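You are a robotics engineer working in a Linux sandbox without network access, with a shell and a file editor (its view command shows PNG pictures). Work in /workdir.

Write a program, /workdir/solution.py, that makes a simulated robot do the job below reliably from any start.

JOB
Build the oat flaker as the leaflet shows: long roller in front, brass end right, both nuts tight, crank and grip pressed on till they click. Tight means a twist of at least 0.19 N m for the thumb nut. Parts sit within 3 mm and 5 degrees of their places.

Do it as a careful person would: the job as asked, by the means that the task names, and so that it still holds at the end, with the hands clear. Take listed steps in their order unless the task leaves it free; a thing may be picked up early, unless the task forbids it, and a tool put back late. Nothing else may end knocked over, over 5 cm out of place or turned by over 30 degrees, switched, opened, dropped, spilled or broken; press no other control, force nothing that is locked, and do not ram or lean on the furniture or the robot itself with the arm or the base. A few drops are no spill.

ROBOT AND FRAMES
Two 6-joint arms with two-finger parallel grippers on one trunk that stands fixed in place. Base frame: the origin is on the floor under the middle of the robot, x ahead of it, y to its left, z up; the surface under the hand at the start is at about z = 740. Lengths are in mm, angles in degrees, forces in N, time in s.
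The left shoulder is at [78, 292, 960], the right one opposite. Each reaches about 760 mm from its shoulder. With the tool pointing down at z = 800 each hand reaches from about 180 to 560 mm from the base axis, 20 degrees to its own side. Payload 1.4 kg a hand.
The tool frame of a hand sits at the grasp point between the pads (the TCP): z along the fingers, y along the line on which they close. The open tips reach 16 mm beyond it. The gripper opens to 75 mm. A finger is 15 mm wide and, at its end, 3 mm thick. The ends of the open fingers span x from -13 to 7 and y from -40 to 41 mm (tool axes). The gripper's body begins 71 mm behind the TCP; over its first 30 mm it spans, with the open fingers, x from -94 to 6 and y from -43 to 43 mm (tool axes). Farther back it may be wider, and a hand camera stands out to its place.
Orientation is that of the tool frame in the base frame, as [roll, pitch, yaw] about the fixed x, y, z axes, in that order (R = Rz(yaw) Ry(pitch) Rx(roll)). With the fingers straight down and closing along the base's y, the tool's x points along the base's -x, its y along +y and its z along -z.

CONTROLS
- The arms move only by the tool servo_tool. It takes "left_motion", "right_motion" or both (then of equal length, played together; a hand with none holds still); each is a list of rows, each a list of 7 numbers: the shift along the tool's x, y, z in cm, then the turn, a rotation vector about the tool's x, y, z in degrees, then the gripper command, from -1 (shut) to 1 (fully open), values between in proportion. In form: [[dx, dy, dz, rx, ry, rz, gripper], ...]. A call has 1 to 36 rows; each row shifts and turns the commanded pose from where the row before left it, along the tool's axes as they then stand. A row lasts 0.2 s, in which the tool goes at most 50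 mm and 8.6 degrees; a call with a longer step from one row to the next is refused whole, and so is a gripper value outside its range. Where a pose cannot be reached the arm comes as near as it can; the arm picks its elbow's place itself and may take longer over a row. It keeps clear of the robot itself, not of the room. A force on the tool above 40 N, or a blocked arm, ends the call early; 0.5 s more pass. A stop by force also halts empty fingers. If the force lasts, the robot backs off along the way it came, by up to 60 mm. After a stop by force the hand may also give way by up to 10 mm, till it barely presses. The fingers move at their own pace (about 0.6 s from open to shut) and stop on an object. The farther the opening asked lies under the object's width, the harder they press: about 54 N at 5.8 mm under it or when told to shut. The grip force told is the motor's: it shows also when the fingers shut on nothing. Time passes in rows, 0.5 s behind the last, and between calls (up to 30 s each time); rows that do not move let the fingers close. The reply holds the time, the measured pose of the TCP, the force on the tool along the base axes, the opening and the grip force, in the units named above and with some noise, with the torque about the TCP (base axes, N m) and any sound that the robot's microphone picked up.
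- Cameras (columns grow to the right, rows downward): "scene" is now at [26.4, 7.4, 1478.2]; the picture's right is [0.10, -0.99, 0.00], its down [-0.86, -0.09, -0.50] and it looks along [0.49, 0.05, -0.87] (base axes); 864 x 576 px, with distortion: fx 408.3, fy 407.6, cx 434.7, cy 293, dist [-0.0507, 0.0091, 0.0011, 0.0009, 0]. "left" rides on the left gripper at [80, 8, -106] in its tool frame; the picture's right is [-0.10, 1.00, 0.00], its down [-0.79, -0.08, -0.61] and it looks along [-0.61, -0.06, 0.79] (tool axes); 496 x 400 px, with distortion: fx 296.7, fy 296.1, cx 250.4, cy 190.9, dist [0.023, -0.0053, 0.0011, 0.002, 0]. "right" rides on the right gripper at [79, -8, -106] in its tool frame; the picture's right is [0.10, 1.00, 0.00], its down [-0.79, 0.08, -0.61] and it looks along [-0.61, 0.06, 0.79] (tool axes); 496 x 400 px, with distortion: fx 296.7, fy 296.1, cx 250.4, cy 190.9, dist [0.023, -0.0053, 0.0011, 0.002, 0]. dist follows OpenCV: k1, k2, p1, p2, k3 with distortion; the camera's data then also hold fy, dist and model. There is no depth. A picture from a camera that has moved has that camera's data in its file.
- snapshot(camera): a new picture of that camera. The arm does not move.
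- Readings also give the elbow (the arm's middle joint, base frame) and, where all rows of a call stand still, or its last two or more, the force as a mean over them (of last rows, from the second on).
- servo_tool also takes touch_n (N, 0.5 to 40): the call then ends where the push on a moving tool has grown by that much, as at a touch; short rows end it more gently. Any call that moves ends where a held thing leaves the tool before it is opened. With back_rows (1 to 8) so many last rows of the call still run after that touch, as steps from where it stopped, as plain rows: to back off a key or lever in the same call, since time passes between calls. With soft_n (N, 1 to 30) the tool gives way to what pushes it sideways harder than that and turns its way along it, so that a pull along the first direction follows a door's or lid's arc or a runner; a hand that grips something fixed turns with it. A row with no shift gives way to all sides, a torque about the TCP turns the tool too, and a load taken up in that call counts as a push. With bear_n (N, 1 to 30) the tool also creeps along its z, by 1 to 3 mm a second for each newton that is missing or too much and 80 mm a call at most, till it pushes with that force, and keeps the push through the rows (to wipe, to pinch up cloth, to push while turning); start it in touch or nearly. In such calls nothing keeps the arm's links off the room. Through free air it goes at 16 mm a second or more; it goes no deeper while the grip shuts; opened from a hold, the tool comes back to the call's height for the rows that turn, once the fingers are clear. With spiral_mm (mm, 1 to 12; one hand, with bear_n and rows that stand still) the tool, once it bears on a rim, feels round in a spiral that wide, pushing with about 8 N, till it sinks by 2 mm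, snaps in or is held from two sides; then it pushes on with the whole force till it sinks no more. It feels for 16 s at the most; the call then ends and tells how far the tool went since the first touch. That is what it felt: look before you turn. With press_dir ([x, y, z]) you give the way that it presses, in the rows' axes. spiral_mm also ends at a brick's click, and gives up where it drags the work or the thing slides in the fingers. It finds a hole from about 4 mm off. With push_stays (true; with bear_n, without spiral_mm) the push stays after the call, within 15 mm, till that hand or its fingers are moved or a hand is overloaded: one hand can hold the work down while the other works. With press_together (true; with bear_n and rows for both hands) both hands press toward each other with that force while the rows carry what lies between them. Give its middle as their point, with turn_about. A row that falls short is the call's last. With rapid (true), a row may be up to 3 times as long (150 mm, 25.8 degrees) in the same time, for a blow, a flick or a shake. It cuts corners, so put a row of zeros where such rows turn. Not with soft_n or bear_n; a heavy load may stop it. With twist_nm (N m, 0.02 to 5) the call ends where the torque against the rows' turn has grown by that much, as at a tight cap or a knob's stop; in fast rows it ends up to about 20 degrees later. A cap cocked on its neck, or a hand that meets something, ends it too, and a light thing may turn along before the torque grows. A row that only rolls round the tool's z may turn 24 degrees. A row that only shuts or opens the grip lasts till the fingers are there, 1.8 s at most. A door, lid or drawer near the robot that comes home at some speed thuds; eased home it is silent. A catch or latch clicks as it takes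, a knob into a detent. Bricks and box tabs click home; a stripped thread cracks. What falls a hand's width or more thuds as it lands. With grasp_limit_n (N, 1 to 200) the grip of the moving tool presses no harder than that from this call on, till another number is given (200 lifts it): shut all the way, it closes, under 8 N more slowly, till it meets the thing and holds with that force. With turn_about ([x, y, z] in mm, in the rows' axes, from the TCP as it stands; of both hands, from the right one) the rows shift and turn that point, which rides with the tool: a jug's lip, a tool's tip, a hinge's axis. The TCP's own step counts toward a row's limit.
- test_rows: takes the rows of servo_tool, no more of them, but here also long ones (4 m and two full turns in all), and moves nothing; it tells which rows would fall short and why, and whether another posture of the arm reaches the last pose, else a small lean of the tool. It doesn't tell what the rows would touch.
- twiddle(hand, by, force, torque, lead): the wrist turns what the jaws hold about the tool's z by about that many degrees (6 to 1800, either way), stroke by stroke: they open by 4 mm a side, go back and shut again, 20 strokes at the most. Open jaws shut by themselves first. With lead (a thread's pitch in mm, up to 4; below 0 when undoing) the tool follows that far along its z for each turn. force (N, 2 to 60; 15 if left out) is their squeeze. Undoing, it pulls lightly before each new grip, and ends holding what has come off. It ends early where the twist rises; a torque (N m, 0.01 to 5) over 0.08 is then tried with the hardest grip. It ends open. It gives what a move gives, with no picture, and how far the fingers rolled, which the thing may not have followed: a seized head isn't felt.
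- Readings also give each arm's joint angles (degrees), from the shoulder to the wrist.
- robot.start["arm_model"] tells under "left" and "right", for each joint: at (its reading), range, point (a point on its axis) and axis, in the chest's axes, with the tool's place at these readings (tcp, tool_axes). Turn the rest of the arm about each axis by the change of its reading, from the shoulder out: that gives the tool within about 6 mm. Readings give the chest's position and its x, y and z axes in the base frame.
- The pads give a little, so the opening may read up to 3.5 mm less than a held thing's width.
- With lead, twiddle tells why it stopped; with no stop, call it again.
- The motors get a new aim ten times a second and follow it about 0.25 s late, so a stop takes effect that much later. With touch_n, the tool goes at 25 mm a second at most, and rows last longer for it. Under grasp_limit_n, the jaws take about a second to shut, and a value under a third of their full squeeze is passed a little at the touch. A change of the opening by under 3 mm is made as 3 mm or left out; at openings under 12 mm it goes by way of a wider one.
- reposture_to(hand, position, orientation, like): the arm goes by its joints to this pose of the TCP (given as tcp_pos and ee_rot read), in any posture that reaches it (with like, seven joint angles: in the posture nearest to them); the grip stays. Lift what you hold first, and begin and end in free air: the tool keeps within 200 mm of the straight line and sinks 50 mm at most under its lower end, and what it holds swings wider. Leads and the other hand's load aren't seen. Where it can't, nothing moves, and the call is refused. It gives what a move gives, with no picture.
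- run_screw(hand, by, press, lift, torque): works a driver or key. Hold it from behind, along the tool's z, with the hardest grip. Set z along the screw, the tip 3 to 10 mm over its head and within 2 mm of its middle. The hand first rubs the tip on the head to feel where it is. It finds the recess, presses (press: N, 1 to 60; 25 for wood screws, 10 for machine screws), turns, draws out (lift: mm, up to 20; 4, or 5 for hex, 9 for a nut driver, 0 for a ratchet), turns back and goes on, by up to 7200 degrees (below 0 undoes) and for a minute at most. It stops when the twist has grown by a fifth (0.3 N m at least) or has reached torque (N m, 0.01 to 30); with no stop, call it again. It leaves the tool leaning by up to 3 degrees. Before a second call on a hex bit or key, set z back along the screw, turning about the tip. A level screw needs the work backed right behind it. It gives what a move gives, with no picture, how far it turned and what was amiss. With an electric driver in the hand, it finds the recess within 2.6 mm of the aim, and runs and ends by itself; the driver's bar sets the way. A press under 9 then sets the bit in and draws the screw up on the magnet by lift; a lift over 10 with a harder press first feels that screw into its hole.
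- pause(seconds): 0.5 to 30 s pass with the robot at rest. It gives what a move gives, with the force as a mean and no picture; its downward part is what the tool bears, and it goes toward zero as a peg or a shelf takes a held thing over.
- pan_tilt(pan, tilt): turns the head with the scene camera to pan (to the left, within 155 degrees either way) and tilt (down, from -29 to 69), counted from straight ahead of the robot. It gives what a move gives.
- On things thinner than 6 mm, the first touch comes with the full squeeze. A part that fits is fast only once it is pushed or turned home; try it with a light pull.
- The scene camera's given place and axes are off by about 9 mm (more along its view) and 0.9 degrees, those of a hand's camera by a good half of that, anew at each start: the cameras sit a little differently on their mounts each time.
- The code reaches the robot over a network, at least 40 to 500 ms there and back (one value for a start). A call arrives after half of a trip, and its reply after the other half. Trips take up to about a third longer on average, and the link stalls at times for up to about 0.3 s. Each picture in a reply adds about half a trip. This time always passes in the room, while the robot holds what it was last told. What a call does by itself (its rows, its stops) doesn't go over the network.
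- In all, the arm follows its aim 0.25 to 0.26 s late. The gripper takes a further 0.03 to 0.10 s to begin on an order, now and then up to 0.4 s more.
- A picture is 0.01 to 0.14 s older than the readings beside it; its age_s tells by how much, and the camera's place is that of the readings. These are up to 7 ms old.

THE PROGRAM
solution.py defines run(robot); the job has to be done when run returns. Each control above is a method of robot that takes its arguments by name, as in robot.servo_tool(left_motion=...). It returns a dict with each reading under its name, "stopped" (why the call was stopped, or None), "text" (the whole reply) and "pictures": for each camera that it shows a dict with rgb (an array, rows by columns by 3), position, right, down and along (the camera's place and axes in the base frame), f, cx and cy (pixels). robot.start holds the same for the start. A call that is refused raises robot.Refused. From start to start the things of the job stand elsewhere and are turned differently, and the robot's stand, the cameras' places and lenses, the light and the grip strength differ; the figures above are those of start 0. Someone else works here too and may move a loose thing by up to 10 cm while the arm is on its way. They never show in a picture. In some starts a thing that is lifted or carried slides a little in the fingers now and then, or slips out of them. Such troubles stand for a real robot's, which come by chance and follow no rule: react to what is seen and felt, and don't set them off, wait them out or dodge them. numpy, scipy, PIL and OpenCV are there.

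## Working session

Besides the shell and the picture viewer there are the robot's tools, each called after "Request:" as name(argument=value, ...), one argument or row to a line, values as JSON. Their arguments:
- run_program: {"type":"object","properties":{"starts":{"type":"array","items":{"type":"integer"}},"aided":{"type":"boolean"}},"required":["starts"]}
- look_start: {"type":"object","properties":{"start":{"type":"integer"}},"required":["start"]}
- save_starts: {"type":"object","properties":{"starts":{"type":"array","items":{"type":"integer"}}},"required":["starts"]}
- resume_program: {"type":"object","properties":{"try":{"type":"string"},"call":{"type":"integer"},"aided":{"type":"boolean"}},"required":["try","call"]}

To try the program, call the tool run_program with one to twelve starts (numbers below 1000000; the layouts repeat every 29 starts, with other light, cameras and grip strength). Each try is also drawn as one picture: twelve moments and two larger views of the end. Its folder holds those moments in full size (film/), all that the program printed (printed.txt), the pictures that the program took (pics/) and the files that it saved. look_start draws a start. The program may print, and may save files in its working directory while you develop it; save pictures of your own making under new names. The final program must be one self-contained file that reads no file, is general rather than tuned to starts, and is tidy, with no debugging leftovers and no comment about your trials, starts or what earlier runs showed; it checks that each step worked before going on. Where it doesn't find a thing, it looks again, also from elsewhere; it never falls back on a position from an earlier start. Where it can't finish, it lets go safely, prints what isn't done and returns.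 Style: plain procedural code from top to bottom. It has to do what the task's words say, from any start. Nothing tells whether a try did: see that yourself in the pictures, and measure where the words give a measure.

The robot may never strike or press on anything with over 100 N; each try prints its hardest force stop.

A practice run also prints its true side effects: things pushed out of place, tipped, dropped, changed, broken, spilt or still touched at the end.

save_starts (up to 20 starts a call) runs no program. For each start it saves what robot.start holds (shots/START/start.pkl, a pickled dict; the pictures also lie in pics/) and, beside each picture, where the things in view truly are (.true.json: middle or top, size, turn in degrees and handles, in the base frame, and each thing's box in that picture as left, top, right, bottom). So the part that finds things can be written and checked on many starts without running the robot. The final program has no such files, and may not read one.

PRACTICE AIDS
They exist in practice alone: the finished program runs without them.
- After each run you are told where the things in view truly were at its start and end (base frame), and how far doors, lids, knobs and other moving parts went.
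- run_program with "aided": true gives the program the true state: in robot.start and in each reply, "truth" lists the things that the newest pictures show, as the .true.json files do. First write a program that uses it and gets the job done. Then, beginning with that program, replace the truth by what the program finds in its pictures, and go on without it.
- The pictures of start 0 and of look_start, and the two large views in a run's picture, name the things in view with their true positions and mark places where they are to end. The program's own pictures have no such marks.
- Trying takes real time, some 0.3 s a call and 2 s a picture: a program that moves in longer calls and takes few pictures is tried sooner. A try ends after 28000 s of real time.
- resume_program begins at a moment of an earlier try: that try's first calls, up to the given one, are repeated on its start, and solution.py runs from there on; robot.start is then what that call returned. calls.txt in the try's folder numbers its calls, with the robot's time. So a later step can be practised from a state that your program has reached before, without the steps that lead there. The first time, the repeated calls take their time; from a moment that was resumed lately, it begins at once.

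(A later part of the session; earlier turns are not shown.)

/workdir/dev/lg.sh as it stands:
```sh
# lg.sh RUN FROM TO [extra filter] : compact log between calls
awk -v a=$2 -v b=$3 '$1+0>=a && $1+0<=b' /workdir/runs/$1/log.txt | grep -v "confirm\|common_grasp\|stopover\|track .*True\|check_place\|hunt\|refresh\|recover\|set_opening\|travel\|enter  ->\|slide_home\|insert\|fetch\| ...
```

Request:
run_program(
  starts=[32,34,36,37,42,46,47,56,57,60,33,45],
)

```text
start 32: the program ran to its end; ended at 4108 s after 1839 calls; force stops 0; side effects: none; picture: runs/022_start32/film.png
truly, at the start (base frame, mm): flaker base middle [568.0, 21.0, 815.0], turned 1.0 degrees; flaker cheek middle [617.0, 168.0, 792.0], turned -81.0 degrees; bearing keeper middle [485.0, 420.0, 752.0], turned -151.0 degrees; bronze bearing middle [395.0, 99.0, 755.0], turned -18.0 degrees; bronze bearing middle [328.0, 156.0, 755.0], turned 166.0 degrees; flaker cheek middle [627.0, 251.0, 792.0], turned -82.0 degrees; bearing keeper middle [598.0, 456.0, 752.0], turned -58.0 degrees; bronze bearing middle [430.0, -63.0, 755.0], turned -143.0 degrees; bronze bearing middle [528.0, 153.0, 755.0], turned 108.0 degrees; long roller middle [400.0, 260.0, 768.0], turned 168.0 degrees; short roller middle [471.0, 258.0, 768.0], turned 168.0 degrees; flaker deck middle [558.0, -187.0, 744.0], turned 68.0 degrees; flaker hopper middle [639.0, -352.0, 784.0], turned -129.0 degrees; flaker hopper lid middle [446.0, -408.0, 757.0], turned -151.0 degrees; flake box middle [382.0, -265.0, 762.0], turned -3.0 degrees; thumb nut middle [379.0, 18.0, 748.0], turned -107.0 degrees
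truly, at the end (base frame, mm): flaker base middle [402.0, 46.0, 815.0], turned -90.0 degrees; flaker cheek middle [402.0, 90.0, 806.0], turned -90.0 degrees; bearing keeper middle [403.0, 91.0, 858.0], turned -90.0 degrees; bronze bearing middle [384.0, 90.0, 844.0], turned 90.0 degrees; flaker cheek middle [402.0, 0.0, 806.0], turned -90.0 degrees; bearing keeper middle [402.0, 1.0, 858.0], turned -91.0 degrees; bronze bearing middle [384.0, 0.0, 844.0], turned -90.0 degrees; long roller middle [384.0, 59.0, 841.0], turned 0.0 degrees; short roller middle [420.0, 46.0, 841.0], turned 0.0 degrees; flaker deck middle [402.0, 45.0, 875.0], turned 89.0 degrees; flaker hopper middle [402.0, 45.0, 915.0], turned -91.0 degrees; flaker hopper lid middle [403.0, 45.0, 969.0], turned -90.0 degrees; flake box middle [394.0, 45.0, 782.0], turned -90.0 degrees; thumb nut middle [402.0, 1.0, 887.0], turned -177.0 degrees; crank arm middle [402.0, -141.0, 754.0], turned 97.0 degrees; crank grip middle [398.0, -109.0, 776.0], turned -71.0 degrees
bearing: the bearing 1 was not where it had been seen
crank: the crank is not to be seen on its shaft
crank: the crank is not to be seen on its shaft
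crank: the crank is not to be seen on its shaft
crank: the crank is not to be seen on its shaft
crank: the crank is not to be seen on its shaft
skipped 14
grip: the crank is not to be seen on its shaft
grip: the crank is not to be seen on its shaft
grip: the crank is not to be seen on its shaft
grip: the crank is not to be seen on its shaft
grip: the crank is not to be seen on its shaft
skipped 15
done
last step done 18 calls 1839 real 5715 cpu 354 sim 4108

start 34: the program ran to its end; ended at 2422 s after 997 calls; force stops 0; side effects: none; picture: runs/022_start34/film.png
truly, at the start (base frame, mm): flaker base middle [445.0, 99.0, 815.0], turned 102.0 degrees; flaker cheek middle [567.0, 275.0, 792.0], turned -81.0 degrees; bearing keeper middle [526.0, 411.0, 752.0], turned -89.0 degrees; bronze bearing middle [299.0, -43.0, 755.0], turned 22.0 degrees; bronze bearing middle [269.0, 67.0, 755.0], turned 178.0 degrees; flaker cheek middle [498.0, 348.0, 792.0], turned -89.0 degrees; bearing keeper middle [641.0, 503.0, 752.0], turned 39.0 degrees; bronze bearing middle [460.0, 267.0, 755.0], turned -2.0 degrees; bronze bearing middle [262.0, 112.0, 755.0], turned 4.0 degrees; long roller middle [324.0, 334.0, 768.0], turned -172.0 degrees; short roller middle [392.0, 356.0, 768.0], turned -172.0 degrees; flaker deck middle [566.0, -91.0, 744.0], turned -97.0 degrees; flaker hopper middle [574.0, -331.0, 784.0], turned 49.0 degrees; flaker hopper lid middle [410.0, -361.0, 757.0], turned -109.0 degrees; flake box middle [385.0, -151.0, 762.0], turned -105.0 degrees; thumb nut middle [313.0, 125.0, 748.0], turned -65.0 degrees
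truly, at the end (base frame, mm): flaker base middle [413.0, 93.0, 815.0], turned -96.0 degrees; flaker cheek middle [418.0, 138.0, 806.0], turned -96.0 degrees; bearing keeper middle [418.0, 138.0, 858.0], turned -96.0 degrees; bronze bearing middle [390.0, 51.0, 844.0], turned -96.0 degrees; flaker cheek middle [408.0, 49.0, 806.0], turned -96.0 degrees; bearing keeper middle [408.0, 48.0, 858.0], turned 84.0 degrees; bronze bearing middle [400.0, 140.0, 844.0], turned 84.0 degrees; long roller middle [394.0, 84.0, 841.0], turned 174.0 degrees; short roller middle [432.0, 92.0, 841.0], turned -6.0 degrees; flaker deck middle [413.0, 93.0, 875.0], turned -95.0 degrees; flaker hopper middle [412.0, 92.0, 915.0], turned 84.0 degrees; flaker hopper lid middle [412.0, 92.0, 969.0], turned -96.0 degrees; flake box middle [404.0, 93.0, 782.0], turned -96.0 degrees; thumb nut middle [408.0, 48.0, 887.0], turned 6.0 degrees; crank arm middle [385.0, -3.0, 811.0], turned -1.0 degrees; crank grip middle [383.0, -23.0, 779.0], turned 174.0 degrees
done
last step done 18 calls 997 real 4197 cpu 177 sim 2422

start 36: the program ran to its end; ended at 4548 s after 1693 calls; force stops 0; side effects: none; picture: runs/022_start36/film.png
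truly, at the start (base frame, mm): flaker base middle [545.0, 57.0, 815.0], turned 119.0 degrees; flaker cheek middle [587.0, 216.0, 792.0], turned -88.0 degrees; bearing keeper middle [654.0, 329.0, 752.0], turned -178.0 degrees; bronze bearing middle [500.0, 209.0, 755.0], turned -134.0 degrees; bronze bearing middle [396.0, 6.0, 755.0], turned 6.0 degrees; flaker cheek middle [566.0, 299.0, 792.0], turned -68.0 degrees; bearing keeper middle [598.0, 494.0, 752.0], turned 171.0 degrees; bronze bearing middle [354.0, 151.0, 755.0], turned 37.0 degrees; bronze bearing middle [567.0, 394.0, 755.0], turned -72.0 degrees; long roller middle [340.0, 327.0, 768.0], turned -175.0 degrees; short roller middle [409.0, 346.0, 768.0], turned -175.0 degrees; flaker deck middle [597.0, -146.0, 744.0], turned -77.0 degrees; flaker hopper middle [790.0, -289.0, 784.0], turned -137.0 degrees; flaker hopper lid middle [497.0, -341.0, 757.0], turned 4.0 degrees; flake box middle [399.0, -185.0, 762.0], turned -175.0 degrees; thumb nut middle [400.0, 94.0, 748.0], turned 72.0 degrees
truly, at the end (base frame, mm): flaker base middle [418.0, 14.0, 815.0], turned 93.0 degrees; flaker cheek middle [419.0, -32.0, 806.0], turned -87.0 degrees; bearing keeper middle [420.0, -32.0, 858.0], turned -87.0 degrees; bronze bearing middle [397.0, 58.0, 844.0], turned -87.0 degrees; bronze bearing middle [438.0, -31.0, 844.0], turned 93.0 degrees; flaker cheek middle [415.0, 59.0, 806.0], turned -87.0 degrees; bearing keeper middle [416.0, 58.0, 858.0], turned 93.0 degrees; bronze bearing middle [434.0, 60.0, 844.0], turned 93.0 degrees; long roller middle [400.0, 2.0, 841.0], turned 3.0 degrees; short roller middle [435.0, 16.0, 841.0], turned -177.0 degrees; flaker deck middle [418.0, 13.0, 875.0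], turned -87.0 degrees; flaker hopper middle [417.0, 13.0, 915.0], turned -88.0 degrees; flaker hopper lid middle [417.0, 12.0, 969.0], turned 92.0 degrees; flake box middle [565.0, -316.0, 762.0], turned -121.0 degrees; thumb nut middle [420.0, -31.0, 887.0], turned 8.0 degrees; thumb nut middle [415.0, 59.0, 887.0], turned -108.0 degrees
cheek: the left hand met something
box: the box would not go in
box: the box would not go in
box: the box would not go in
box: the box would not go in
box: the box would not go in
skipped 18
done
last step done 17 calls 1693 real 9999 cpu 280 sim 4548

start 37: the program ran to its end; ended at 3705 s after 1596 calls; force stops 0; side effects: none; picture: runs/022_start37/film.png
truly, at the start (base frame, mm): flaker base middle [542.0, 84.0, 815.0], turned 94.0 degrees; flaker cheek middle [566.0, 262.0, 792.0], turned -96.0 degrees; bearing keeper middle [404.0, 490.0, 752.0], turned -104.0 degrees; bronze bearing middle [416.0, 209.0, 755.0], turned 51.0 degrees; bronze bearing middle [272.0, 293.0, 755.0], turned -147.0 degrees; flaker cheek middle [572.0, 359.0, 792.0], turned -74.0 degrees; bearing keeper middle [658.0, 463.0, 752.0], turned 3.0 degrees; bronze bearing middle [288.0, 342.0, 755.0], turned -11.0 degrees; bronze bearing middle [374.0, 110.0, 755.0], turned -113.0 degrees; long roller middle [351.0, 335.0, 768.0], turned -171.0 degrees; short roller middle [418.0, 359.0, 768.0], turned -171.0 degrees; flaker deck middle [555.0, -106.0, 744.0], turned -82.0 degrees; flaker hopper middle [602.0, -294.0, 784.0], turned 166.0 degrees; flaker hopper lid middle [445.0, -267.0, 757.0], turned -153.0 degrees; flake box middle [296.0, -220.0, 762.0], turned 176.0 degrees; thumb nut middle [309.0, 113.0, 748.0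], turned -79.0 degrees
truly, at the end (base frame, mm): flaker base middle [398.0, 62.0, 815.0], turned -92.0 degrees; flaker cheek middle [400.0, 107.0, 806.0], turned -92.0 degrees; bearing keeper middle [400.0, 107.0, 858.0], turned -92.0 degrees; bronze bearing middle [419.0, 106.0, 844.0], turned 88.0 degrees; bronze bearing middle [382.0, 108.0, 844.0], turned -93.0 degrees; flaker cheek middle [397.0, 17.0, 806.0], turned -93.0 degrees; bearing keeper middle [396.0, 17.0, 858.0], turned -92.0 degrees; bronze bearing middle [378.0, 18.0, 844.0], turned -93.0 degrees; long roller middle [379.0, 51.0, 841.0], turned 177.0 degrees; short roller middle [417.0, 61.0, 841.0], turned 177.0 degrees; flaker deck middle [398.0, 62.0, 875.0], turned -92.0 degrees; flaker hopper middle [398.0, 62.0, 915.0], turned -93.0 degrees; flaker hopper lid middle [399.0, 63.0, 969.0], turned -93.0 degrees; flake box middle [390.0, 62.0, 782.0], turned -92.0 degrees; thumb nut middle [397.0, 17.0, 887.0], turned 13.0 degrees; crank arm middle [372.0, -35.0, 811.0], turned 177.0 degrees
grip: the grip would not go in
grip: the grip would not go in
grip: the grip would not go in
grip: the grip would not go in
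grip: the grip would not go in
skipped 15
done
last step done 18 calls 1596 real 8137 cpu 259 sim 3705

start 42: the program ran to its end; ended at 2553 s after 1099 calls; force stops 2, the hardest at 43 N; side effects: none; picture: runs/022_start42/film.png
truly, at the start (base frame, mm): flaker base middle [563.0, -9.0, 815.0], turned -80.0 degrees; flaker cheek middle [611.0, 167.0, 792.0], turned -102.0 degrees; bearing keeper middle [581.0, 295.0, 752.0], turned -78.0 degrees; bronze bearing middle [373.0, -102.0, 755.0], turned -73.0 degrees; bronze bearing middle [431.0, 9.0, 755.0], turned -107.0 degrees; flaker cheek middle [663.0, 224.0, 792.0], turned -77.0 degrees; bearing keeper middle [766.0, 393.0, 752.0], turned -74.0 degrees; bronze bearing middle [477.0, 143.0, 755.0], turned 94.0 degrees; bronze bearing middle [512.0, 391.0, 755.0], turned 12.0 degrees; long roller middle [412.0, 269.0, 768.0], turned 175.0 degrees; short roller middle [483.0, 276.0, 768.0], turned 175.0 degrees; flaker deck middle [638.0, -215.0, 744.0], turned 12.0 degrees; flaker hopper middle [687.0, -418.0, 784.0], turned 26.0 degrees; flaker hopper lid middle [513.0, -364.0, 757.0], turned 138.0 degrees; flake box middle [480.0, -239.0, 762.0], turned -93.0 degrees; thumb nut middle [386.0, -2.0, 748.0], turned -83.0 degrees
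truly, at the end (base frame, mm): flaker base middle [413.0, 32.0, 815.0], turned -93.0 degrees; flaker cheek middle [416.0, 77.0, 806.0], turned -93.0 degrees; bearing keeper middle [416.0, 78.0, 858.0], turned -93.0 degrees; flaker cheek middle [411.0, -12.0, 806.0], turned -93.0 degrees; bearing keeper middle [411.0, -13.0, 858.0], turned -93.0 degrees; bronze bearing middle [392.0, -11.0, 844.0], turned 87.0 degrees; bronze bearing middle [397.0, 79.0, 844.0], turned -93.0 degrees; long roller middle [394.0, 22.0, 841.0], turned 177.0 degrees; short roller middle [431.0, 32.0, 841.0], turned -3.0 degrees; flaker deck middle [413.0, 32.0, 875.0], turned 87.0 degrees; flaker hopper middle [413.0, 31.0, 915.0], turned 87.0 degrees; flaker hopper lid middle [413.0, 31.0, 969.0], turned -93.0 degrees; flake box middle [405.0, 32.0, 782.0], turned -93.0 degrees; thumb nut middle [411.0, -13.0, 887.0], turned -100.0 degrees; crank arm middle [389.0, -65.0, 811.0], turned 0.0 degrees; crank grip middle [388.0, -85.0, 779.0], turned 177.0 degrees
cheek: the cheek 1 would not go in
bearing: stopped in row 10 (left hand): the force on the tool passed its limit at 40 N (the readings are from after the stop); the commanded pose is now the measured one
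bearing: stopped in row 13 (left hand): the force on the tool passed its limit at 43 N (the readings are from after the stop); the commanded pose is now the measured one
bearing: the left hand met something
done
last step done 18 calls 1099 real 4588 cpu 189 sim 2553

start 46: the program ran to its end; ended at 2437 s after 1019 calls; force stops 0; side effects: none; picture: runs/022_start46/film.png
truly, at the start (base frame, mm): flaker base middle [613.0, 113.0, 815.0], turned 12.0 degrees; flaker cheek middle [692.0, 258.0, 792.0], turned -86.0 degrees; bearing keeper middle [758.0, 366.0, 752.0], turned 94.0 degrees; bronze bearing middle [437.0, 52.0, 755.0], turned -58.0 degrees; bronze bearing middle [373.0, 218.0, 755.0], turned 160.0 degrees; flaker cheek middle [559.0, 250.0, 792.0], turned -104.0 degrees; bearing keeper middle [742.0, 492.0, 752.0], turned -25.0 degrees; bronze bearing middle [385.0, -96.0, 755.0], turned 79.0 degrees; bronze bearing middle [475.0, 188.0, 755.0], turned -87.0 degrees; long roller middle [420.0, 390.0, 768.0], turned 176.0 degrees; short roller middle [491.0, 398.0, 768.0], turned 176.0 degrees; flaker deck middle [631.0, -125.0, 744.0], turned -93.0 degrees; flaker hopper middle [764.0, -306.0, 784.0], turned 145.0 degrees; flaker hopper lid middle [542.0, -382.0, 757.0], turned -43.0 degrees; flake box middle [495.0, -163.0, 762.0], turned -96.0 degrees; thumb nut middle [446.0, 118.0, 748.0], turned 172.0 degrees
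truly, at the end (base frame, mm): flaker base middle [420.0, 50.0, 815.0], turned -86.0 degrees; flaker cheek middle [422.0, 5.0, 806.0], turned -86.0 degrees; bearing keeper middle [417.0, 95.0, 858.0], turned 93.0 degrees; bronze bearing middle [404.0, 4.0, 844.0], turned -86.0 degrees; bronze bearing middle [399.0, 95.0, 844.0], turned 93.0 degrees; flaker cheek middle [417.0, 95.0, 806.0], turned -87.0 degrees; bearing keeper middle [422.0, 5.0, 858.0], turned -86.0 degrees; long roller middle [402.0, 38.0, 841.0], turned 3.0 degrees; short roller middle [438.0, 52.0, 841.0], turned 3.0 degrees; flaker deck middle [420.0, 50.0, 875.0], turned -86.0 degrees; flaker hopper middle [421.0, 50.0, 915.0], turned -87.0 degrees; flaker hopper lid middle [421.0, 50.0, 969.0], turned 93.0 degrees; flake box middle [412.0, 49.0, 782.0], turned -86.0 degrees; thumb nut middle [417.0, 95.0, 887.0], turned 168.0 degrees; thumb nut middle [423.0, 5.0, 887.0], turned 55.0 degrees; crank arm middle [408.0, -49.0, 811.0], turned 4.0 degrees
keeper: the keeper 1 was not where it had been seen
done
last step done 18 calls 1019 real 4313 cpu 173 sim 2437

start 47: the program ran to its end; ended at 2484 s after 1046 calls; force stops 0; side effects: none; picture: runs/022_start47/film.png
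truly, at the start (base frame, mm): flaker base middle [561.0, 149.0, 815.0], turned -84.0 degrees; flaker cheek middle [582.0, 324.0, 792.0], turned -81.0 degrees; bearing keeper middle [384.0, 417.0, 752.0], turned -3.0 degrees; bronze bearing middle [389.0, -91.0, 755.0], turned -109.0 degrees; bronze bearing middle [394.0, 170.0, 755.0], turned -172.0 degrees; flaker cheek middle [639.0, 409.0, 792.0], turned -75.0 degrees; bearing keeper middle [745.0, 534.0, 752.0], turned 7.0 degrees; bronze bearing middle [394.0, 5.0, 755.0], turned 40.0 degrees; bronze bearing middle [416.0, 217.0, 755.0], turned 150.0 degrees; long roller middle [448.0, 461.0, 768.0], turned -179.0 degrees; short roller middle [518.0, 475.0, 768.0], turned -179.0 degrees; flaker deck middle [662.0, -63.0, 744.0], turned -98.0 degrees; flaker hopper middle [737.0, -235.0, 784.0], turned 140.0 degrees; flaker hopper lid middle [503.0, -189.0, 757.0], turned -92.0 degrees; flake box middle [499.0, -58.0, 762.0], turned -99.0 degrees; thumb nut middle [445.0, 146.0, 748.0], turned -102.0 degrees
truly, at the end (base frame, mm): flaker base middle [407.0, 100.0, 815.0], turned -91.0 degrees; flaker cheek middle [408.0, 146.0, 806.0], turned -91.0 degrees; bearing keeper middle [408.0, 146.0, 858.0], turned -91.0 degrees; bronze bearing middle [389.0, 146.0, 844.0], turned -91.0 degrees; flaker cheek middle [406.0, 55.0, 806.0], turned -91.0 degrees; bearing keeper middle [406.0, 55.0, 858.0], turned -91.0 degrees; bronze bearing middle [388.0, 55.0, 844.0], turned -91.0 degrees; bronze bearing middle [426.0, 145.0, 844.0], turned 89.0 degrees; long roller middle [389.0, 90.0, 841.0], turned 179.0 degrees; short roller middle [425.0, 102.0, 841.0], turned -1.0 degrees; flaker deck middle [407.0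, 101.0, 875.0], turned -90.0 degrees; flaker hopper middle [408.0, 101.0, 915.0], turned -90.0 degrees; flaker hopper lid middle [408.0, 101.0, 969.0], turned -90.0 degrees; flake box middle [399.0, 99.0, 782.0], turned -91.0 degrees; thumb nut middle [408.0, 145.0, 887.0], turned -23.0 degrees; thumb nut middle [406.0, 55.0, 887.0], turned 38.0 degrees
deck: the deck has to be taken another way
deck: stopped in row 1 (right hand): the held thing left the tool; the commanded pose is now the measured one
done
last step done 18 calls 1046 real 4441 cpu 190 sim 2484

start 56: the program ran to its end; ended at 116 s after 39 calls; force stops 0; side effects: none; picture: runs/022_start56/film.png
truly, at the start (base frame, mm): flaker base middle [459.0, 164.0, 815.0], turned -98.0 degrees; flaker cheek middle [540.0, 316.0, 792.0], turned -93.0 degrees; bearing keeper middle [612.0, 450.0, 752.0], turned -96.0 degrees; bronze bearing middle [588.0, 100.0, 755.0], turned -78.0 degrees; bronze bearing middle [435.0, 323.0, 755.0], turned -114.0 degrees; flaker cheek middle [545.0, 360.0, 792.0], turned -97.0 degrees; bearing keeper middle [471.0, 407.0, 752.0], turned -88.0 degrees; bronze bearing middle [316.0, 81.0, 755.0], turned 3.0 degrees; bronze bearing middle [368.0, 531.0, 755.0], turned -175.0 degrees; long roller middle [286.0, 377.0, 768.0], turned -178.0 degrees; short roller middle [356.0, 392.0, 768.0], turned -178.0 degrees; flaker deck middle [513.0, -45.0, 744.0], turned -81.0 degrees; flaker hopper middle [607.0, -279.0, 784.0], turned -98.0 degrees; flaker hopper lid middle [469.0, -212.0, 757.0], turned -116.0 degrees; flake box middle [375.0, -87.0, 762.0], turned 91.0 degrees; thumb nut middle [289.0, 197.0, 748.0], turned 65.0 degrees
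truly, at the end (base frame, mm): flaker base middle [459.0, 164.0, 815.0], turned -98.0 degrees; flaker cheek middle [540.0, 316.0, 792.0], turned -93.0 degrees; bearing keeper middle [612.0, 450.0, 752.0], turned -96.0 degrees; bronze bearing middle [588.0, 100.0, 755.0], turned -78.0 degrees; bronze bearing middle [435.0, 323.0, 755.0], turned -114.0 degrees; flaker cheek middle [545.0, 360.0, 792.0], turned -97.0 degrees; bearing keeper middle [471.0, 407.0, 752.0], turned -88.0 degrees; bronze bearing middle [439.0, 483.0, 755.0], turned 180.0 degrees; bronze bearing middle [368.0, 531.0, 755.0], turned -175.0 degrees; long roller middle [286.0, 377.0, 768.0], turned -178.0 degrees; short roller middle [356.0, 392.0, 768.0], turned -178.0 degrees; flaker deck middle [513.0, -45.0, 744.0], turned -81.0 degrees; flaker hopper middle [607.0, -279.0, 784.0], turned -98.0 degrees; flaker hopper lid middle [469.0, -212.0, 757.0], turned -116.0 degrees; flake box middle [375.0, -87.0, 762.0], turned 91.0 degrees; thumb nut middle [289.0, 197.0, 748.0], turned 65.0 degrees
base: there is no room to put the deck down
base: there is no room to put the deck down
base: there is no room to put the deck down
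base: there is no room to put the deck down
base: there is no room to put the deck down
0][1:]):
                   ~~~~~~~^^^^^^^^^^^^^^^^^^^^^^^^^^^^^^^^^^^^^^^^^^
  File "solution.py", line 2527, in attempt
    step(robot, *details)
    ~~~~^^^^^^^^^^^^^^^^^
  File "solution.py", line 2541, in do_step
    step(robot, *details)
    ~~~~^^^^^^^^^^^^^^^^^
  File "solution.py", line 2656, in g
    if k < 9: raise RuntimeError("too many mishaps: %s" % e)
              ^^^^^^^^^^^^^^^^^^^^^^^^^^^^^^^^^^^^^^^^^^^^^^
RuntimeError: too many mishaps: there is no room to put the deck down

last step done None calls 39 real 288 cpu 46 sim 110

start 57: the program ran to its end; ended at 2443 s after 1008 calls; force stops 0; side effects: none; picture: runs/022_start57/film.png
truly, at the start (base frame, mm): flaker base middle [525.0, 150.0, 815.0], turned -90.0 degrees; flaker cheek middle [599.0, 325.0, 792.0], turned -100.0 degrees; bearing keeper middle [623.0, 453.0, 752.0], turned -83.0 degrees; bronze bearing middle [644.0, 244.0, 755.0], turned -140.0 degrees; bronze bearing middle [498.0, 537.0, 755.0], turned -7.0 degrees; flaker cheek middle [614.0, 378.0, 792.0], turned -95.0 degrees; bearing keeper middle [782.0, 444.0, 752.0], turned 66.0 degrees; bronze bearing middle [329.0, 355.0, 755.0], turned 14.0 degrees; bronze bearing middle [351.0, 222.0, 755.0], turned 15.0 degrees; long roller middle [400.0, 387.0, 768.0], turned 170.0 degrees; short roller middle [471.0, 388.0, 768.0], turned 170.0 degrees; flaker deck middle [539.0, -71.0, 744.0], turned -158.0 degrees; flaker hopper middle [711.0, -251.0, 784.0], turned 139.0 degrees; flaker hopper lid middle [476.0, -232.0, 757.0], turned 86.0 degrees; flake box middle [378.0, -100.0, 762.0], turned 103.0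 degrees; thumb nut middle [378.0, 175.0, 748.0], turned 163.0 degrees
truly, at the end (base frame, mm): flaker base middle [409.0, 84.0, 815.0], turned -92.0 degrees; flaker cheek middle [410.0, 129.0, 806.0], turned -92.0 degrees; bearing keeper middle [411.0, 129.0, 858.0], turned -92.0 degrees; bronze bearing middle [388.0, 39.0, 844.0], turned -92.0 degrees; flaker cheek middle [407.0, 39.0, 806.0], turned -92.0 degrees; bearing keeper middle [407.0, 38.0, 858.0], turned -92.0 degrees; bronze bearing middle [392.0, 130.0, 844.0], turned 88.0 degrees; long roller middle [390.0, 74.0, 841.0], turned 178.0 degrees; short roller middle [427.0, 85.0, 841.0], turned -2.0 degrees; flaker deck middle [409.0, 84.0, 875.0], turned -92.0 degrees; flaker hopper middle [410.0, 84.0, 915.0], turned -91.0 degrees; flaker hopper lid middle [410.0, 85.0, 969.0], turned 89.0 degrees; flake box middle [401.0, 84.0, 782.0], turned -92.0 degrees; thumb nut middle [407.0, 39.0, 887.0], turned 166.0 degrees; crank arm middle [385.0, -13.0, 811.0], turned 178.0 degrees; crank grip middle [383.0, -34.0, 779.0], turned 178.0 degrees
grip: no place to look from
done
last step done 18 calls 1008 real 4487 cpu 185 sim 2443

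start 60: the program ran to its end; ended at 2503 s after 925 calls; force stops 0; side effects: none; picture: runs/022_start60/film.png
truly, at the start (base frame, mm): flaker base middle [560.0, 26.0, 815.0], turned -101.0 degrees; flaker cheek middle [533.0, 169.0, 792.0], turned -89.0 degrees; bronze bearing middle [350.0, 118.0, 755.0], turned -26.0 degrees; flaker cheek middle [594.0, 208.0, 792.0], turned -89.0 degrees; bearing keeper middle [525.0, 414.0, 752.0], turned 55.0 degrees; bronze bearing middle [423.0, 131.0, 755.0], turned 121.0 degrees; bronze bearing middle [307.0, 269.0, 755.0], turned 12.0 degrees; long roller middle [379.0, 269.0, 768.0], turned 174.0 degrees; short roller middle [450.0, 275.0, 768.0], turned 174.0 degrees; flaker deck middle [583.0, -181.0, 744.0], turned -82.0 degrees; flaker hopper middle [743.0, -358.0, 784.0], turned -85.0 degrees; flaker hopper lid middle [461.0, -474.0, 757.0], turned 98.0 degrees; flake box middle [439.0, -191.0, 762.0], turned 85.0 degrees; thumb nut middle [350.0, 36.0, 748.0], turned 61.0 degrees; thumb nut middle [407.0, -17.0, 748.0], turned 82.0 degrees; crank arm middle [511.0, -325.0, 750.0], turned -79.0 degrees
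truly, at the end (base frame, mm): flaker base middle [402.0, -25.0, 815.0], turned -97.0 degrees; flaker cheek middle [407.0, 20.0, 806.0], turned -97.0 degrees; bearing keeper middle [407.0, 19.0, 858.0], turned 83.0 degrees; bronze bearing middle [425.0, 17.0, 844.0], turned -97.0 degrees; bronze bearing middle [389.0, 22.0, 844.0], turned 83.0 degrees; flaker cheek middle [396.0, -69.0, 806.0], turned -97.0 degrees; bearing keeper middle [396.0, -70.0, 858.0], turned 83.0 degrees; bronze bearing middle [415.0, -72.0, 844.0], turned 83.0 degrees; long roller middle [382.0, -34.0, 841.0], turned 173.0 degrees; short roller middle [420.0, -27.0, 841.0], turned -7.0 degrees; flaker deck middle [402.0, -25.0, 875.0], turned -97.0 degrees; flaker hopper middle [402.0, -25.0, 915.0], turned -97.0 degrees; flaker hopper lid middle [402.0, -25.0, 969.0], turned 83.0 degrees; flake box middle [394.0, -23.0, 782.0], turned -97.0 degrees; thumb nut middle [407.0, 20.0, 887.0], turned -45.0 degrees; thumb nut middle [397.0, -70.0, 887.0], turned -55.0 degrees
done
last step done 18 calls 925 real 4320 cpu 161 sim 2503

start 33: the program ran to its end; ended at 5138 s after 1974 calls; force stops 0; side effects: flk drawer on the floor; picture: runs/022_start33/film.png
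truly, at the start (base frame, mm): flaker base middle [525.0, 0.0, 815.0], turned -90.0 degrees; flaker cheek middle [576.0, 165.0, 792.0], turned -99.0 degrees; bearing keeper middle [678.0, 357.0, 752.0], turned -137.0 degrees; bronze bearing middle [648.0, -84.0, 755.0], turned 21.0 degrees; bronze bearing middle [562.0, 327.0, 755.0], turned -63.0 degrees; flaker cheek middle [563.0, 254.0, 792.0], turned -67.0 degrees; bearing keeper middle [641.0, 54.0, 752.0], turned 14.0 degrees; bronze bearing middle [400.0, 160.0, 755.0], turned 36.0 degrees; bronze bearing middle [461.0, 139.0, 755.0], turned -144.0 degrees; long roller middle [394.0, 291.0, 768.0], turned -179.0 degrees; short roller middle [463.0, 305.0, 768.0], turned -179.0 degrees; flaker deck middle [601.0, -223.0, 744.0], turned -97.0 degrees; flaker hopper middle [639.0, -417.0, 784.0], turned 76.0 degrees; flaker hopper lid middle [449.0, -379.0, 757.0], turned -77.0 degrees; flake box middle [432.0, -173.0, 762.0], turned 83.0 degrees; thumb nut middle [402.0, 98.0, 748.0], turned 166.0 degrees
truly, at the end (base frame, mm): flaker base middle [405.0, 6.0, 815.0], turned -93.0 degrees; flaker cheek middle [408.0, 51.0, 806.0], turned -93.0 degrees; bearing keeper middle [408.0, 50.0, 858.0], turned -93.0 degrees; flaker cheek middle [403.0, -39.0, 806.0], turned -93.0 degrees; bearing keeper middle [402.0, -39.0, 858.0], turned 86.0 degrees; long roller middle [386.0, -6.0, 841.0], turned 176.0 degrees; short roller middle [424.0, 4.0, 841.0], turned -4.0 degrees; flaker deck middle [406.0, 6.0, 875.0], turned -93.0 degrees; flaker hopper middle [405.0, 6.0, 915.0], turned 86.0 degrees; flaker hopper lid middle [405.0, 6.0, 969.0], turned -94.0 degrees; thumb nut middle [408.0, 51.0, 887.0],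 turned 153.0 degrees; thumb nut middle [403.0, -39.0, 887.0], turned -31.0 degrees; crank arm middle [378.0, -93.0, 811.0], turned 176.0 degrees; crank grip middle [454.0, 219.0, 751.0], turned 68.0 degrees; roller rest middle [426.0, 304.0, 755.0], turned -89.0 degrees
bearing: a pose was out of reach
bearing: a pose was out of reach
bearing: the bearing 2 was not where it had been seen
keeper: the left hand met something
grip: the grip would not go in
grip: the grip would not go in
grip: the grip would not go in
grip: the grip would not go in
grip: the grip would not go in
skipped 15
box: the box would not go in
box: stopped in row 23 (right hand): the held thing left the tool; the commanded pose is now the measured one
box: no box is to be seen
box: no box is to be seen
box: no box is to be seen
box: no box is to be seen
skipped 18
done
last step done 17 calls 1974 real 9336 cpu 322 sim 5138

start 45: the program ran to its end; ended at 2945 s after 1256 calls; force stops 0; side effects: flk drawer on the floor; picture: runs/022_start45/film.png
truly, at the start (base frame, mm): flaker base middle [564.0, 18.0, 815.0], turned -94.0 degrees; flaker cheek middle [550.0, 184.0, 792.0], turned -87.0 degrees; bearing keeper middle [655.0, 420.0, 752.0], turned 27.0 degrees; bronze bearing middle [395.0, 75.0, 755.0], turned 87.0 degrees; bronze bearing middle [391.0, 11.0, 755.0], turned -87.0 degrees; flaker cheek middle [580.0, 220.0, 792.0], turned -90.0 degrees; bearing keeper middle [572.0, 329.0, 752.0], turned 5.0 degrees; bronze bearing middle [439.0, 121.0, 755.0], turned 40.0 degrees; bronze bearing middle [362.0, 184.0, 755.0], turned 102.0 degrees; long roller middle [386.0, 302.0, 768.0], turned -178.0 degrees; short roller middle [456.0, 317.0, 768.0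], turned -178.0 degrees; flaker deck middle [596.0, -169.0, 744.0], turned 6.0 degrees; flaker hopper middle [709.0, -393.0, 784.0], turned 95.0 degrees; flaker hopper lid middle [453.0, -341.0, 757.0], turned 115.0 degrees; flake box middle [384.0, -214.0, 762.0], turned -79.0 degrees; thumb nut middle [499.0, -155.0, 748.0], turned -74.0 degrees
truly, at the end (base frame, mm): flaker base middle [410.0, 38.0, 815.0], turned -84.0 degrees; flaker cheek middle [405.0, 83.0, 806.0], turned -84.0 degrees; bearing keeper middle [416.0, -7.0, 858.0], turned 96.0 degrees; flaker cheek middle [415.0, -7.0, 806.0], turned -84.0 degrees; bearing keeper middle [406.0, 82.0, 858.0], turned -84.0 degrees; bronze bearing middle [424.0, 85.0, 844.0], turned 96.0 degrees; long roller middle [394.0, 25.0, 841.0], turned -174.0 degrees; short roller middle [429.0, 42.0, 841.0], turned -174.0 degrees; flaker deck middle [410.0, 38.0, 875.0], turned 96.0 degrees; flaker hopper middle [575.0, 129.0, 784.0], turned 77.0 degrees; flaker hopper lid middle [679.0, 68.0, 759.0], turned 95.0 degrees; flake box middle [480.0, -182.0, 22.0], turned 96.0 degrees; thumb nut middle [415.0, -7.0, 887.0], turned -49.0 degrees; thumb nut middle [405.0, 82.0, 887.0], turned -173.0 degrees; crank arm middle [406.0, -61.0, 811.0], turned 6.0 degrees; crank grip middle [410.0, -82.0, 779.0], turned 6.0 degrees
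box: the box would not go in
box: a pose was out of reach
box: a pose was out of reach
box: the box was not where it had been seen
box: the box was not where it had been seen
box: the box was not where it had been seen
skipped 18
done
last step done 17 calls 1256 real 5590 cpu 228 sim 2945
```

```bash
cd /workdir
for s in 45 33 36; do echo == $s; grep -n "==== STEP 18\|MISHAP" runs/022_start$s/log.txt | tail -8 | cut -c1-150; done; a=$(grep "==== STEP 18" runs/022_start45/log.txt | head -1 | awk '{print $1}'); W=170 bash dev/lg.sh 022_start45 $a $((a+75)) | head -120
```

```text
== 45
1805:1106  2636 ==== STEP 18 box
1824:1111  2656 MISHAP the box was not where it had been seen
1884:1135  2702 ==== STEP 18 box
1903:1141  2713 MISHAP the box was not where it had been seen
1962:1164  2758 ==== STEP 18 box
1981:1170  2769 MISHAP the box was not where it had been seen
2182:1249  2930 ==== STEP 18 box
2201:1255  2941 MISHAP the box was not where it had been seen
== 33
3266:1715  4535 ==== STEP 18 box
3269:1715  4535 MISHAP no box is to be seen
3492:1801  4734 ==== STEP 18 box
3495:1801  4734 MISHAP no box is to be seen
3718:1887  4934 ==== STEP 18 box
3721:1887  4934 MISHAP no box is to be seen
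3944:1973  5134 ==== STEP 18 box
3947:1973  5134 MISHAP no box is to be seen
== 36
1998:1229  3348 ==== STEP 18 box
2173:1319  3582 MISHAP the box would not go in
2187:1331  3612 ==== STEP 18 box
2402:1448  3925 MISHAP the box would not go in
2416:1459  3952 ==== STEP 18 box
2635:1572  4237 MISHAP the box would not go in
2649:1583  4264 ==== STEP 18 box
2844:1683  4520 MISHAP the box would not go in
 902 2113 ==== STEP 18 box
 902 2113 start_box [0. 1. 19.] 59.5
 902 2113 take box [right g1682 open20 cost0.7 way[0. -0. 45.]] [0. 0. 25.]
 902 2113 reach_for box [right g1682 open20 cost0.7 way[0. -0. 45.]] [-0. -48. 53.]
 903 2118 is_in_place right box
 904 2118 is_in_place True 
 905 2122 is_in_place right box
 906 2122 is_in_place True 
 914 2141 inspect True off [-0.1 -65.7 0.2] rot [0.8 -0.1 -0.1] F [-0. -1. -0.] 
 915 2145 slide_in 
 915 2145 line_up 50.5
 917 2148 inspect True off [-8.5 -48.1 -1.1] rot [-0.1 0. -2.6] F [0. -1. -1.] 
 919 2151 inspect True off [-1.1 -52.7 -0.4] rot [-0.2 0.1 0. ] F [0. 0. -0.] 
 921 2154 inspect True off [-1.7 -52.3 -0.9] rot [-0.1 0.2 -0. ] F [1. 1. -0.] 
 923 2158 inspect True off [-1.5 -50.4 -0.7] rot [-0.1 0.2 -0. ] F [1. 2. 0.] 
 923 2158 line_up off [-1.5 -50.4 -0.7] rot [-0.1 0.2 -0. ] F [1. 2. 0.] 
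 923 2158 slide_on 
 924 2161 lead 49..42 off [-0.1 -44.9 1.1] rot [-0.1 0.3 -0.1] F [-0. -0. -0.] 
 925 2166 lead 44*20 3.5 1.8 0 2 off [-4.5 -42.2 1.9] rot [0.8 1.3 -0.6] F [-2. 1. -1.] 
 926 2169 lead 40..18 off [-0.8 -45.5 1.9] rot [-3.8 -0.2 -0.7] F [-5. 3. 2.] 
 927 2174 lead 44*20 3.5 1.8 0 2 off [-6.6 -19.8 5.4] rot [4.7 1.5 -0.2] F [-1. -1. -0.] 
 928 2175 slide_on False off [-7.2 -20.2 5.4] rot [4.7 1.6 -0.2] F [-0. -1. 0.] 
 929 2177 line_up 50.5
 931 2180 inspect True off [1.9 -52.8 -0.7] rot [-0.2 -0.2 0.1] F [-1. -1. -0.] 
 933 2183 inspect True off [-0.1 -52.8 -0.7] rot [-0.2 -0.2 -0. ] F [1. 0. -0.] 
 933 2183 line_up off [-0.1 -52.8 -0.7] rot [-0.2 -0.2 -0. ] F [1. 0. -0.] 
 933 2183 slide_on 
 934 2187 lead 52..42 off [-0.1 -45.2 0.7] rot [-0.3 -0.1 -0. ] F [-2. -2. 0.] 
 935 2191 lead 44*20 3.5 1.8 0 2 off [-2.8 -42.2 1.5] rot [0.8 0.9 -0.5] F [-9. -8. -1.] 
 936 2194 lead 40..18 off [0.3 -45.7 1.4] rot [-3.7 -0.4 -0.5] F [-5. 2. 2.] 
 937 2199 lead 45*20 3.5 1.8 0 2 off [-0.9 -42.4 0.9] rot [0.8 0.4 -0.7] F [-4. -0. 0.] 
 938 2202 lead 40..18 off [1.5 -45.4 2.1] rot [-3.7 -0.5 -0.9] F [-4. 2. -1.] 
 939 2207 lead 44*20 3.5 1.8 0 2 off [-0.9 -41.9 1.1] rot [0.8 0.8 -0.7] F [-5. -2. -1.] 
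 940 2210 lead 39..18 off [0.3 -46. 2.3] rot [-4.3 -0.1 -0.7] F [-6. -1. 2.] 
 941 2214 lead 45*20 3.5 1.8 0 2 off [-6.7 -19.1 7.7] rot [5. 1.3 -0.1] F [-3. -6. -0.] 
 942 2216 slide_on False off [-6.6 -19. 7.9] rot [5. 1.4 -0.2] F [2. 1. 0.] 
 943 2218 line_up 50.5
 945 2221 inspect True off [-0.4 -51.6 1. ] rot [-0.3 -1.4 -0. ] F [0. 1. -0.] 
 947 2224 inspect True off [0.3 -52.1 -0.6] rot [-0. -0.2 0.2] F [-1. -2. -1.] 
 947 2224 line_up off [0.3 -52.1 -0.6] rot [-0. -0.2 0.2] F [-1. -2. -1.] 
 947 2224 slide_on 
 948 2228 lead 51..42 off [-1. -45.3 0.7] rot [-0.5 0.2 -0.1] F [-2. -1. -0.] 
 949 2233 lead 44*20 3.5 1.8 0 2 off [-6.5 -18.1 8.1] rot [4.8 1.6 -0.1] F [-3. -7. -2.] 
 950 2234 slide_on False off [-7.2 -18.9 8.5] rot [4.9 1.5 0.1] F [-1. -1. -0.] 
 951 2236 line_up 50.5
 953 2239 inspect True off [0.3 -51.2 -0.6] rot [-0. -0.5 0. ] F [0. 0. -0.] 
 953 2239 line_up off [0.3 -51.2 -0.6] rot [-0. -0.5 0. ] F [0. 0. -0.] 
 953 2239 slide_on 
 954 2243 lead 50..42 off [0.3 -45.8 0.4] rot [-0.6 0.1 -0.1] F [-1. -3. -1.] 
 955 2248 lead 45*20 3.5 1.8 0 2 off [-7.8 -20.2 7.8] rot [4.6 1.2 -0.1] F [3. 7. -1.] 
 956 2249 slide_on False off [-7.2 -19.7 7.5] rot [4.6 1.2 -0.2] F [1. 2. 0.] 
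 957 2251 line_up 50.5
 959 2254 inspect True off [-1.7 -50.9 1.1] rot [-0.3 -0.4 -0.1] F [1. 2. 0.] 
 961 2257 inspect True off [-0.2 -52. -0.4] rot [-0.2 -0.1 0.1] F [-1. -1. -1.] 
 961 2257 line_up off [-0.2 -52. -0.4] rot [-0.2 -0.1 0.1] F [-1. -1. -1.] 
 961 2257 slide_on 
 962 2261 lead 51..42 off [-0. -45. 1.6] rot [-0.4 -0. -0.1] F [-2. -2. 0.] 
 963 2266 lead 44*20 3.5 1.8 0 2 off [-1. -42.5 1.7] rot [0.5 0.6 -0.8] F [-5. 1. -2.] 
 964 2269 lead 40..18 off [-0. -45.8 1.4] rot [-4.1 -0.1 -0.5] F [-5. 1. 2.] 
 965 2273 lead 45*20 3.5 1.8 0 2 off [0.5 -42.4 0.1] rot [0.3 -0.2 -1. ] F [-0. 7. -1.] 
 966 2276 lead 40..18 off [1.3 -45.7 1.6] rot [-4.1 -0.4 -0.6] F [-5. 3. 2.] 
 967 2281 lead 45*20 3.5 1.8 0 2 off [-0.5 -42.1 0.8] rot [0.5 0.2 -0.9] F [-3. 5. -2.] 
 968 2284 lead 39..18 off [0.9 -46. 1.4] rot [-4.1 -0.3 -0.5] F [-5. 1. 2.] 
 969 2288 lead 45*20 3.5 1.8 0 2 off [0.8 -42.7 0.4] rot [0.4 0.5 -0.7] F [-4. -3. -0.] 
 970 2292 lead 40..19 off [1.2 -45.6 1.1] rot [-3.9 -0.5 -0.9] F [-5. 2. 2.] 
 971 2296 lead 45*20 3.5 1.8 0 2 off [-1.2 -42.2 0. ] rot [0.3 0.3 -1. ] F [-3. 4. -0.] 
 972 2299 lead 40..18 off [0.3 -45.8 1.1] rot [-4.2 -0.2 -0.5] F [-5. -1. 1.] 
 973 2304 lead 45*20 3.5 1.8 0 2 off [-6. -18.5 5.9] rot [4.7 1. -0.1] F [-0. -0. -0.] 
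 974 2305 slide_on False off [-6.3 -18.2 5.9] rot [4.8 1.2 -0.2] F [1. 1. -0.] 
 975 2308 line_up 50.5
 977 2310 inspect True off [0.9 -51. -0.9] rot [-0. -0.3 0.3] F [-0. -0. -1.] 
```

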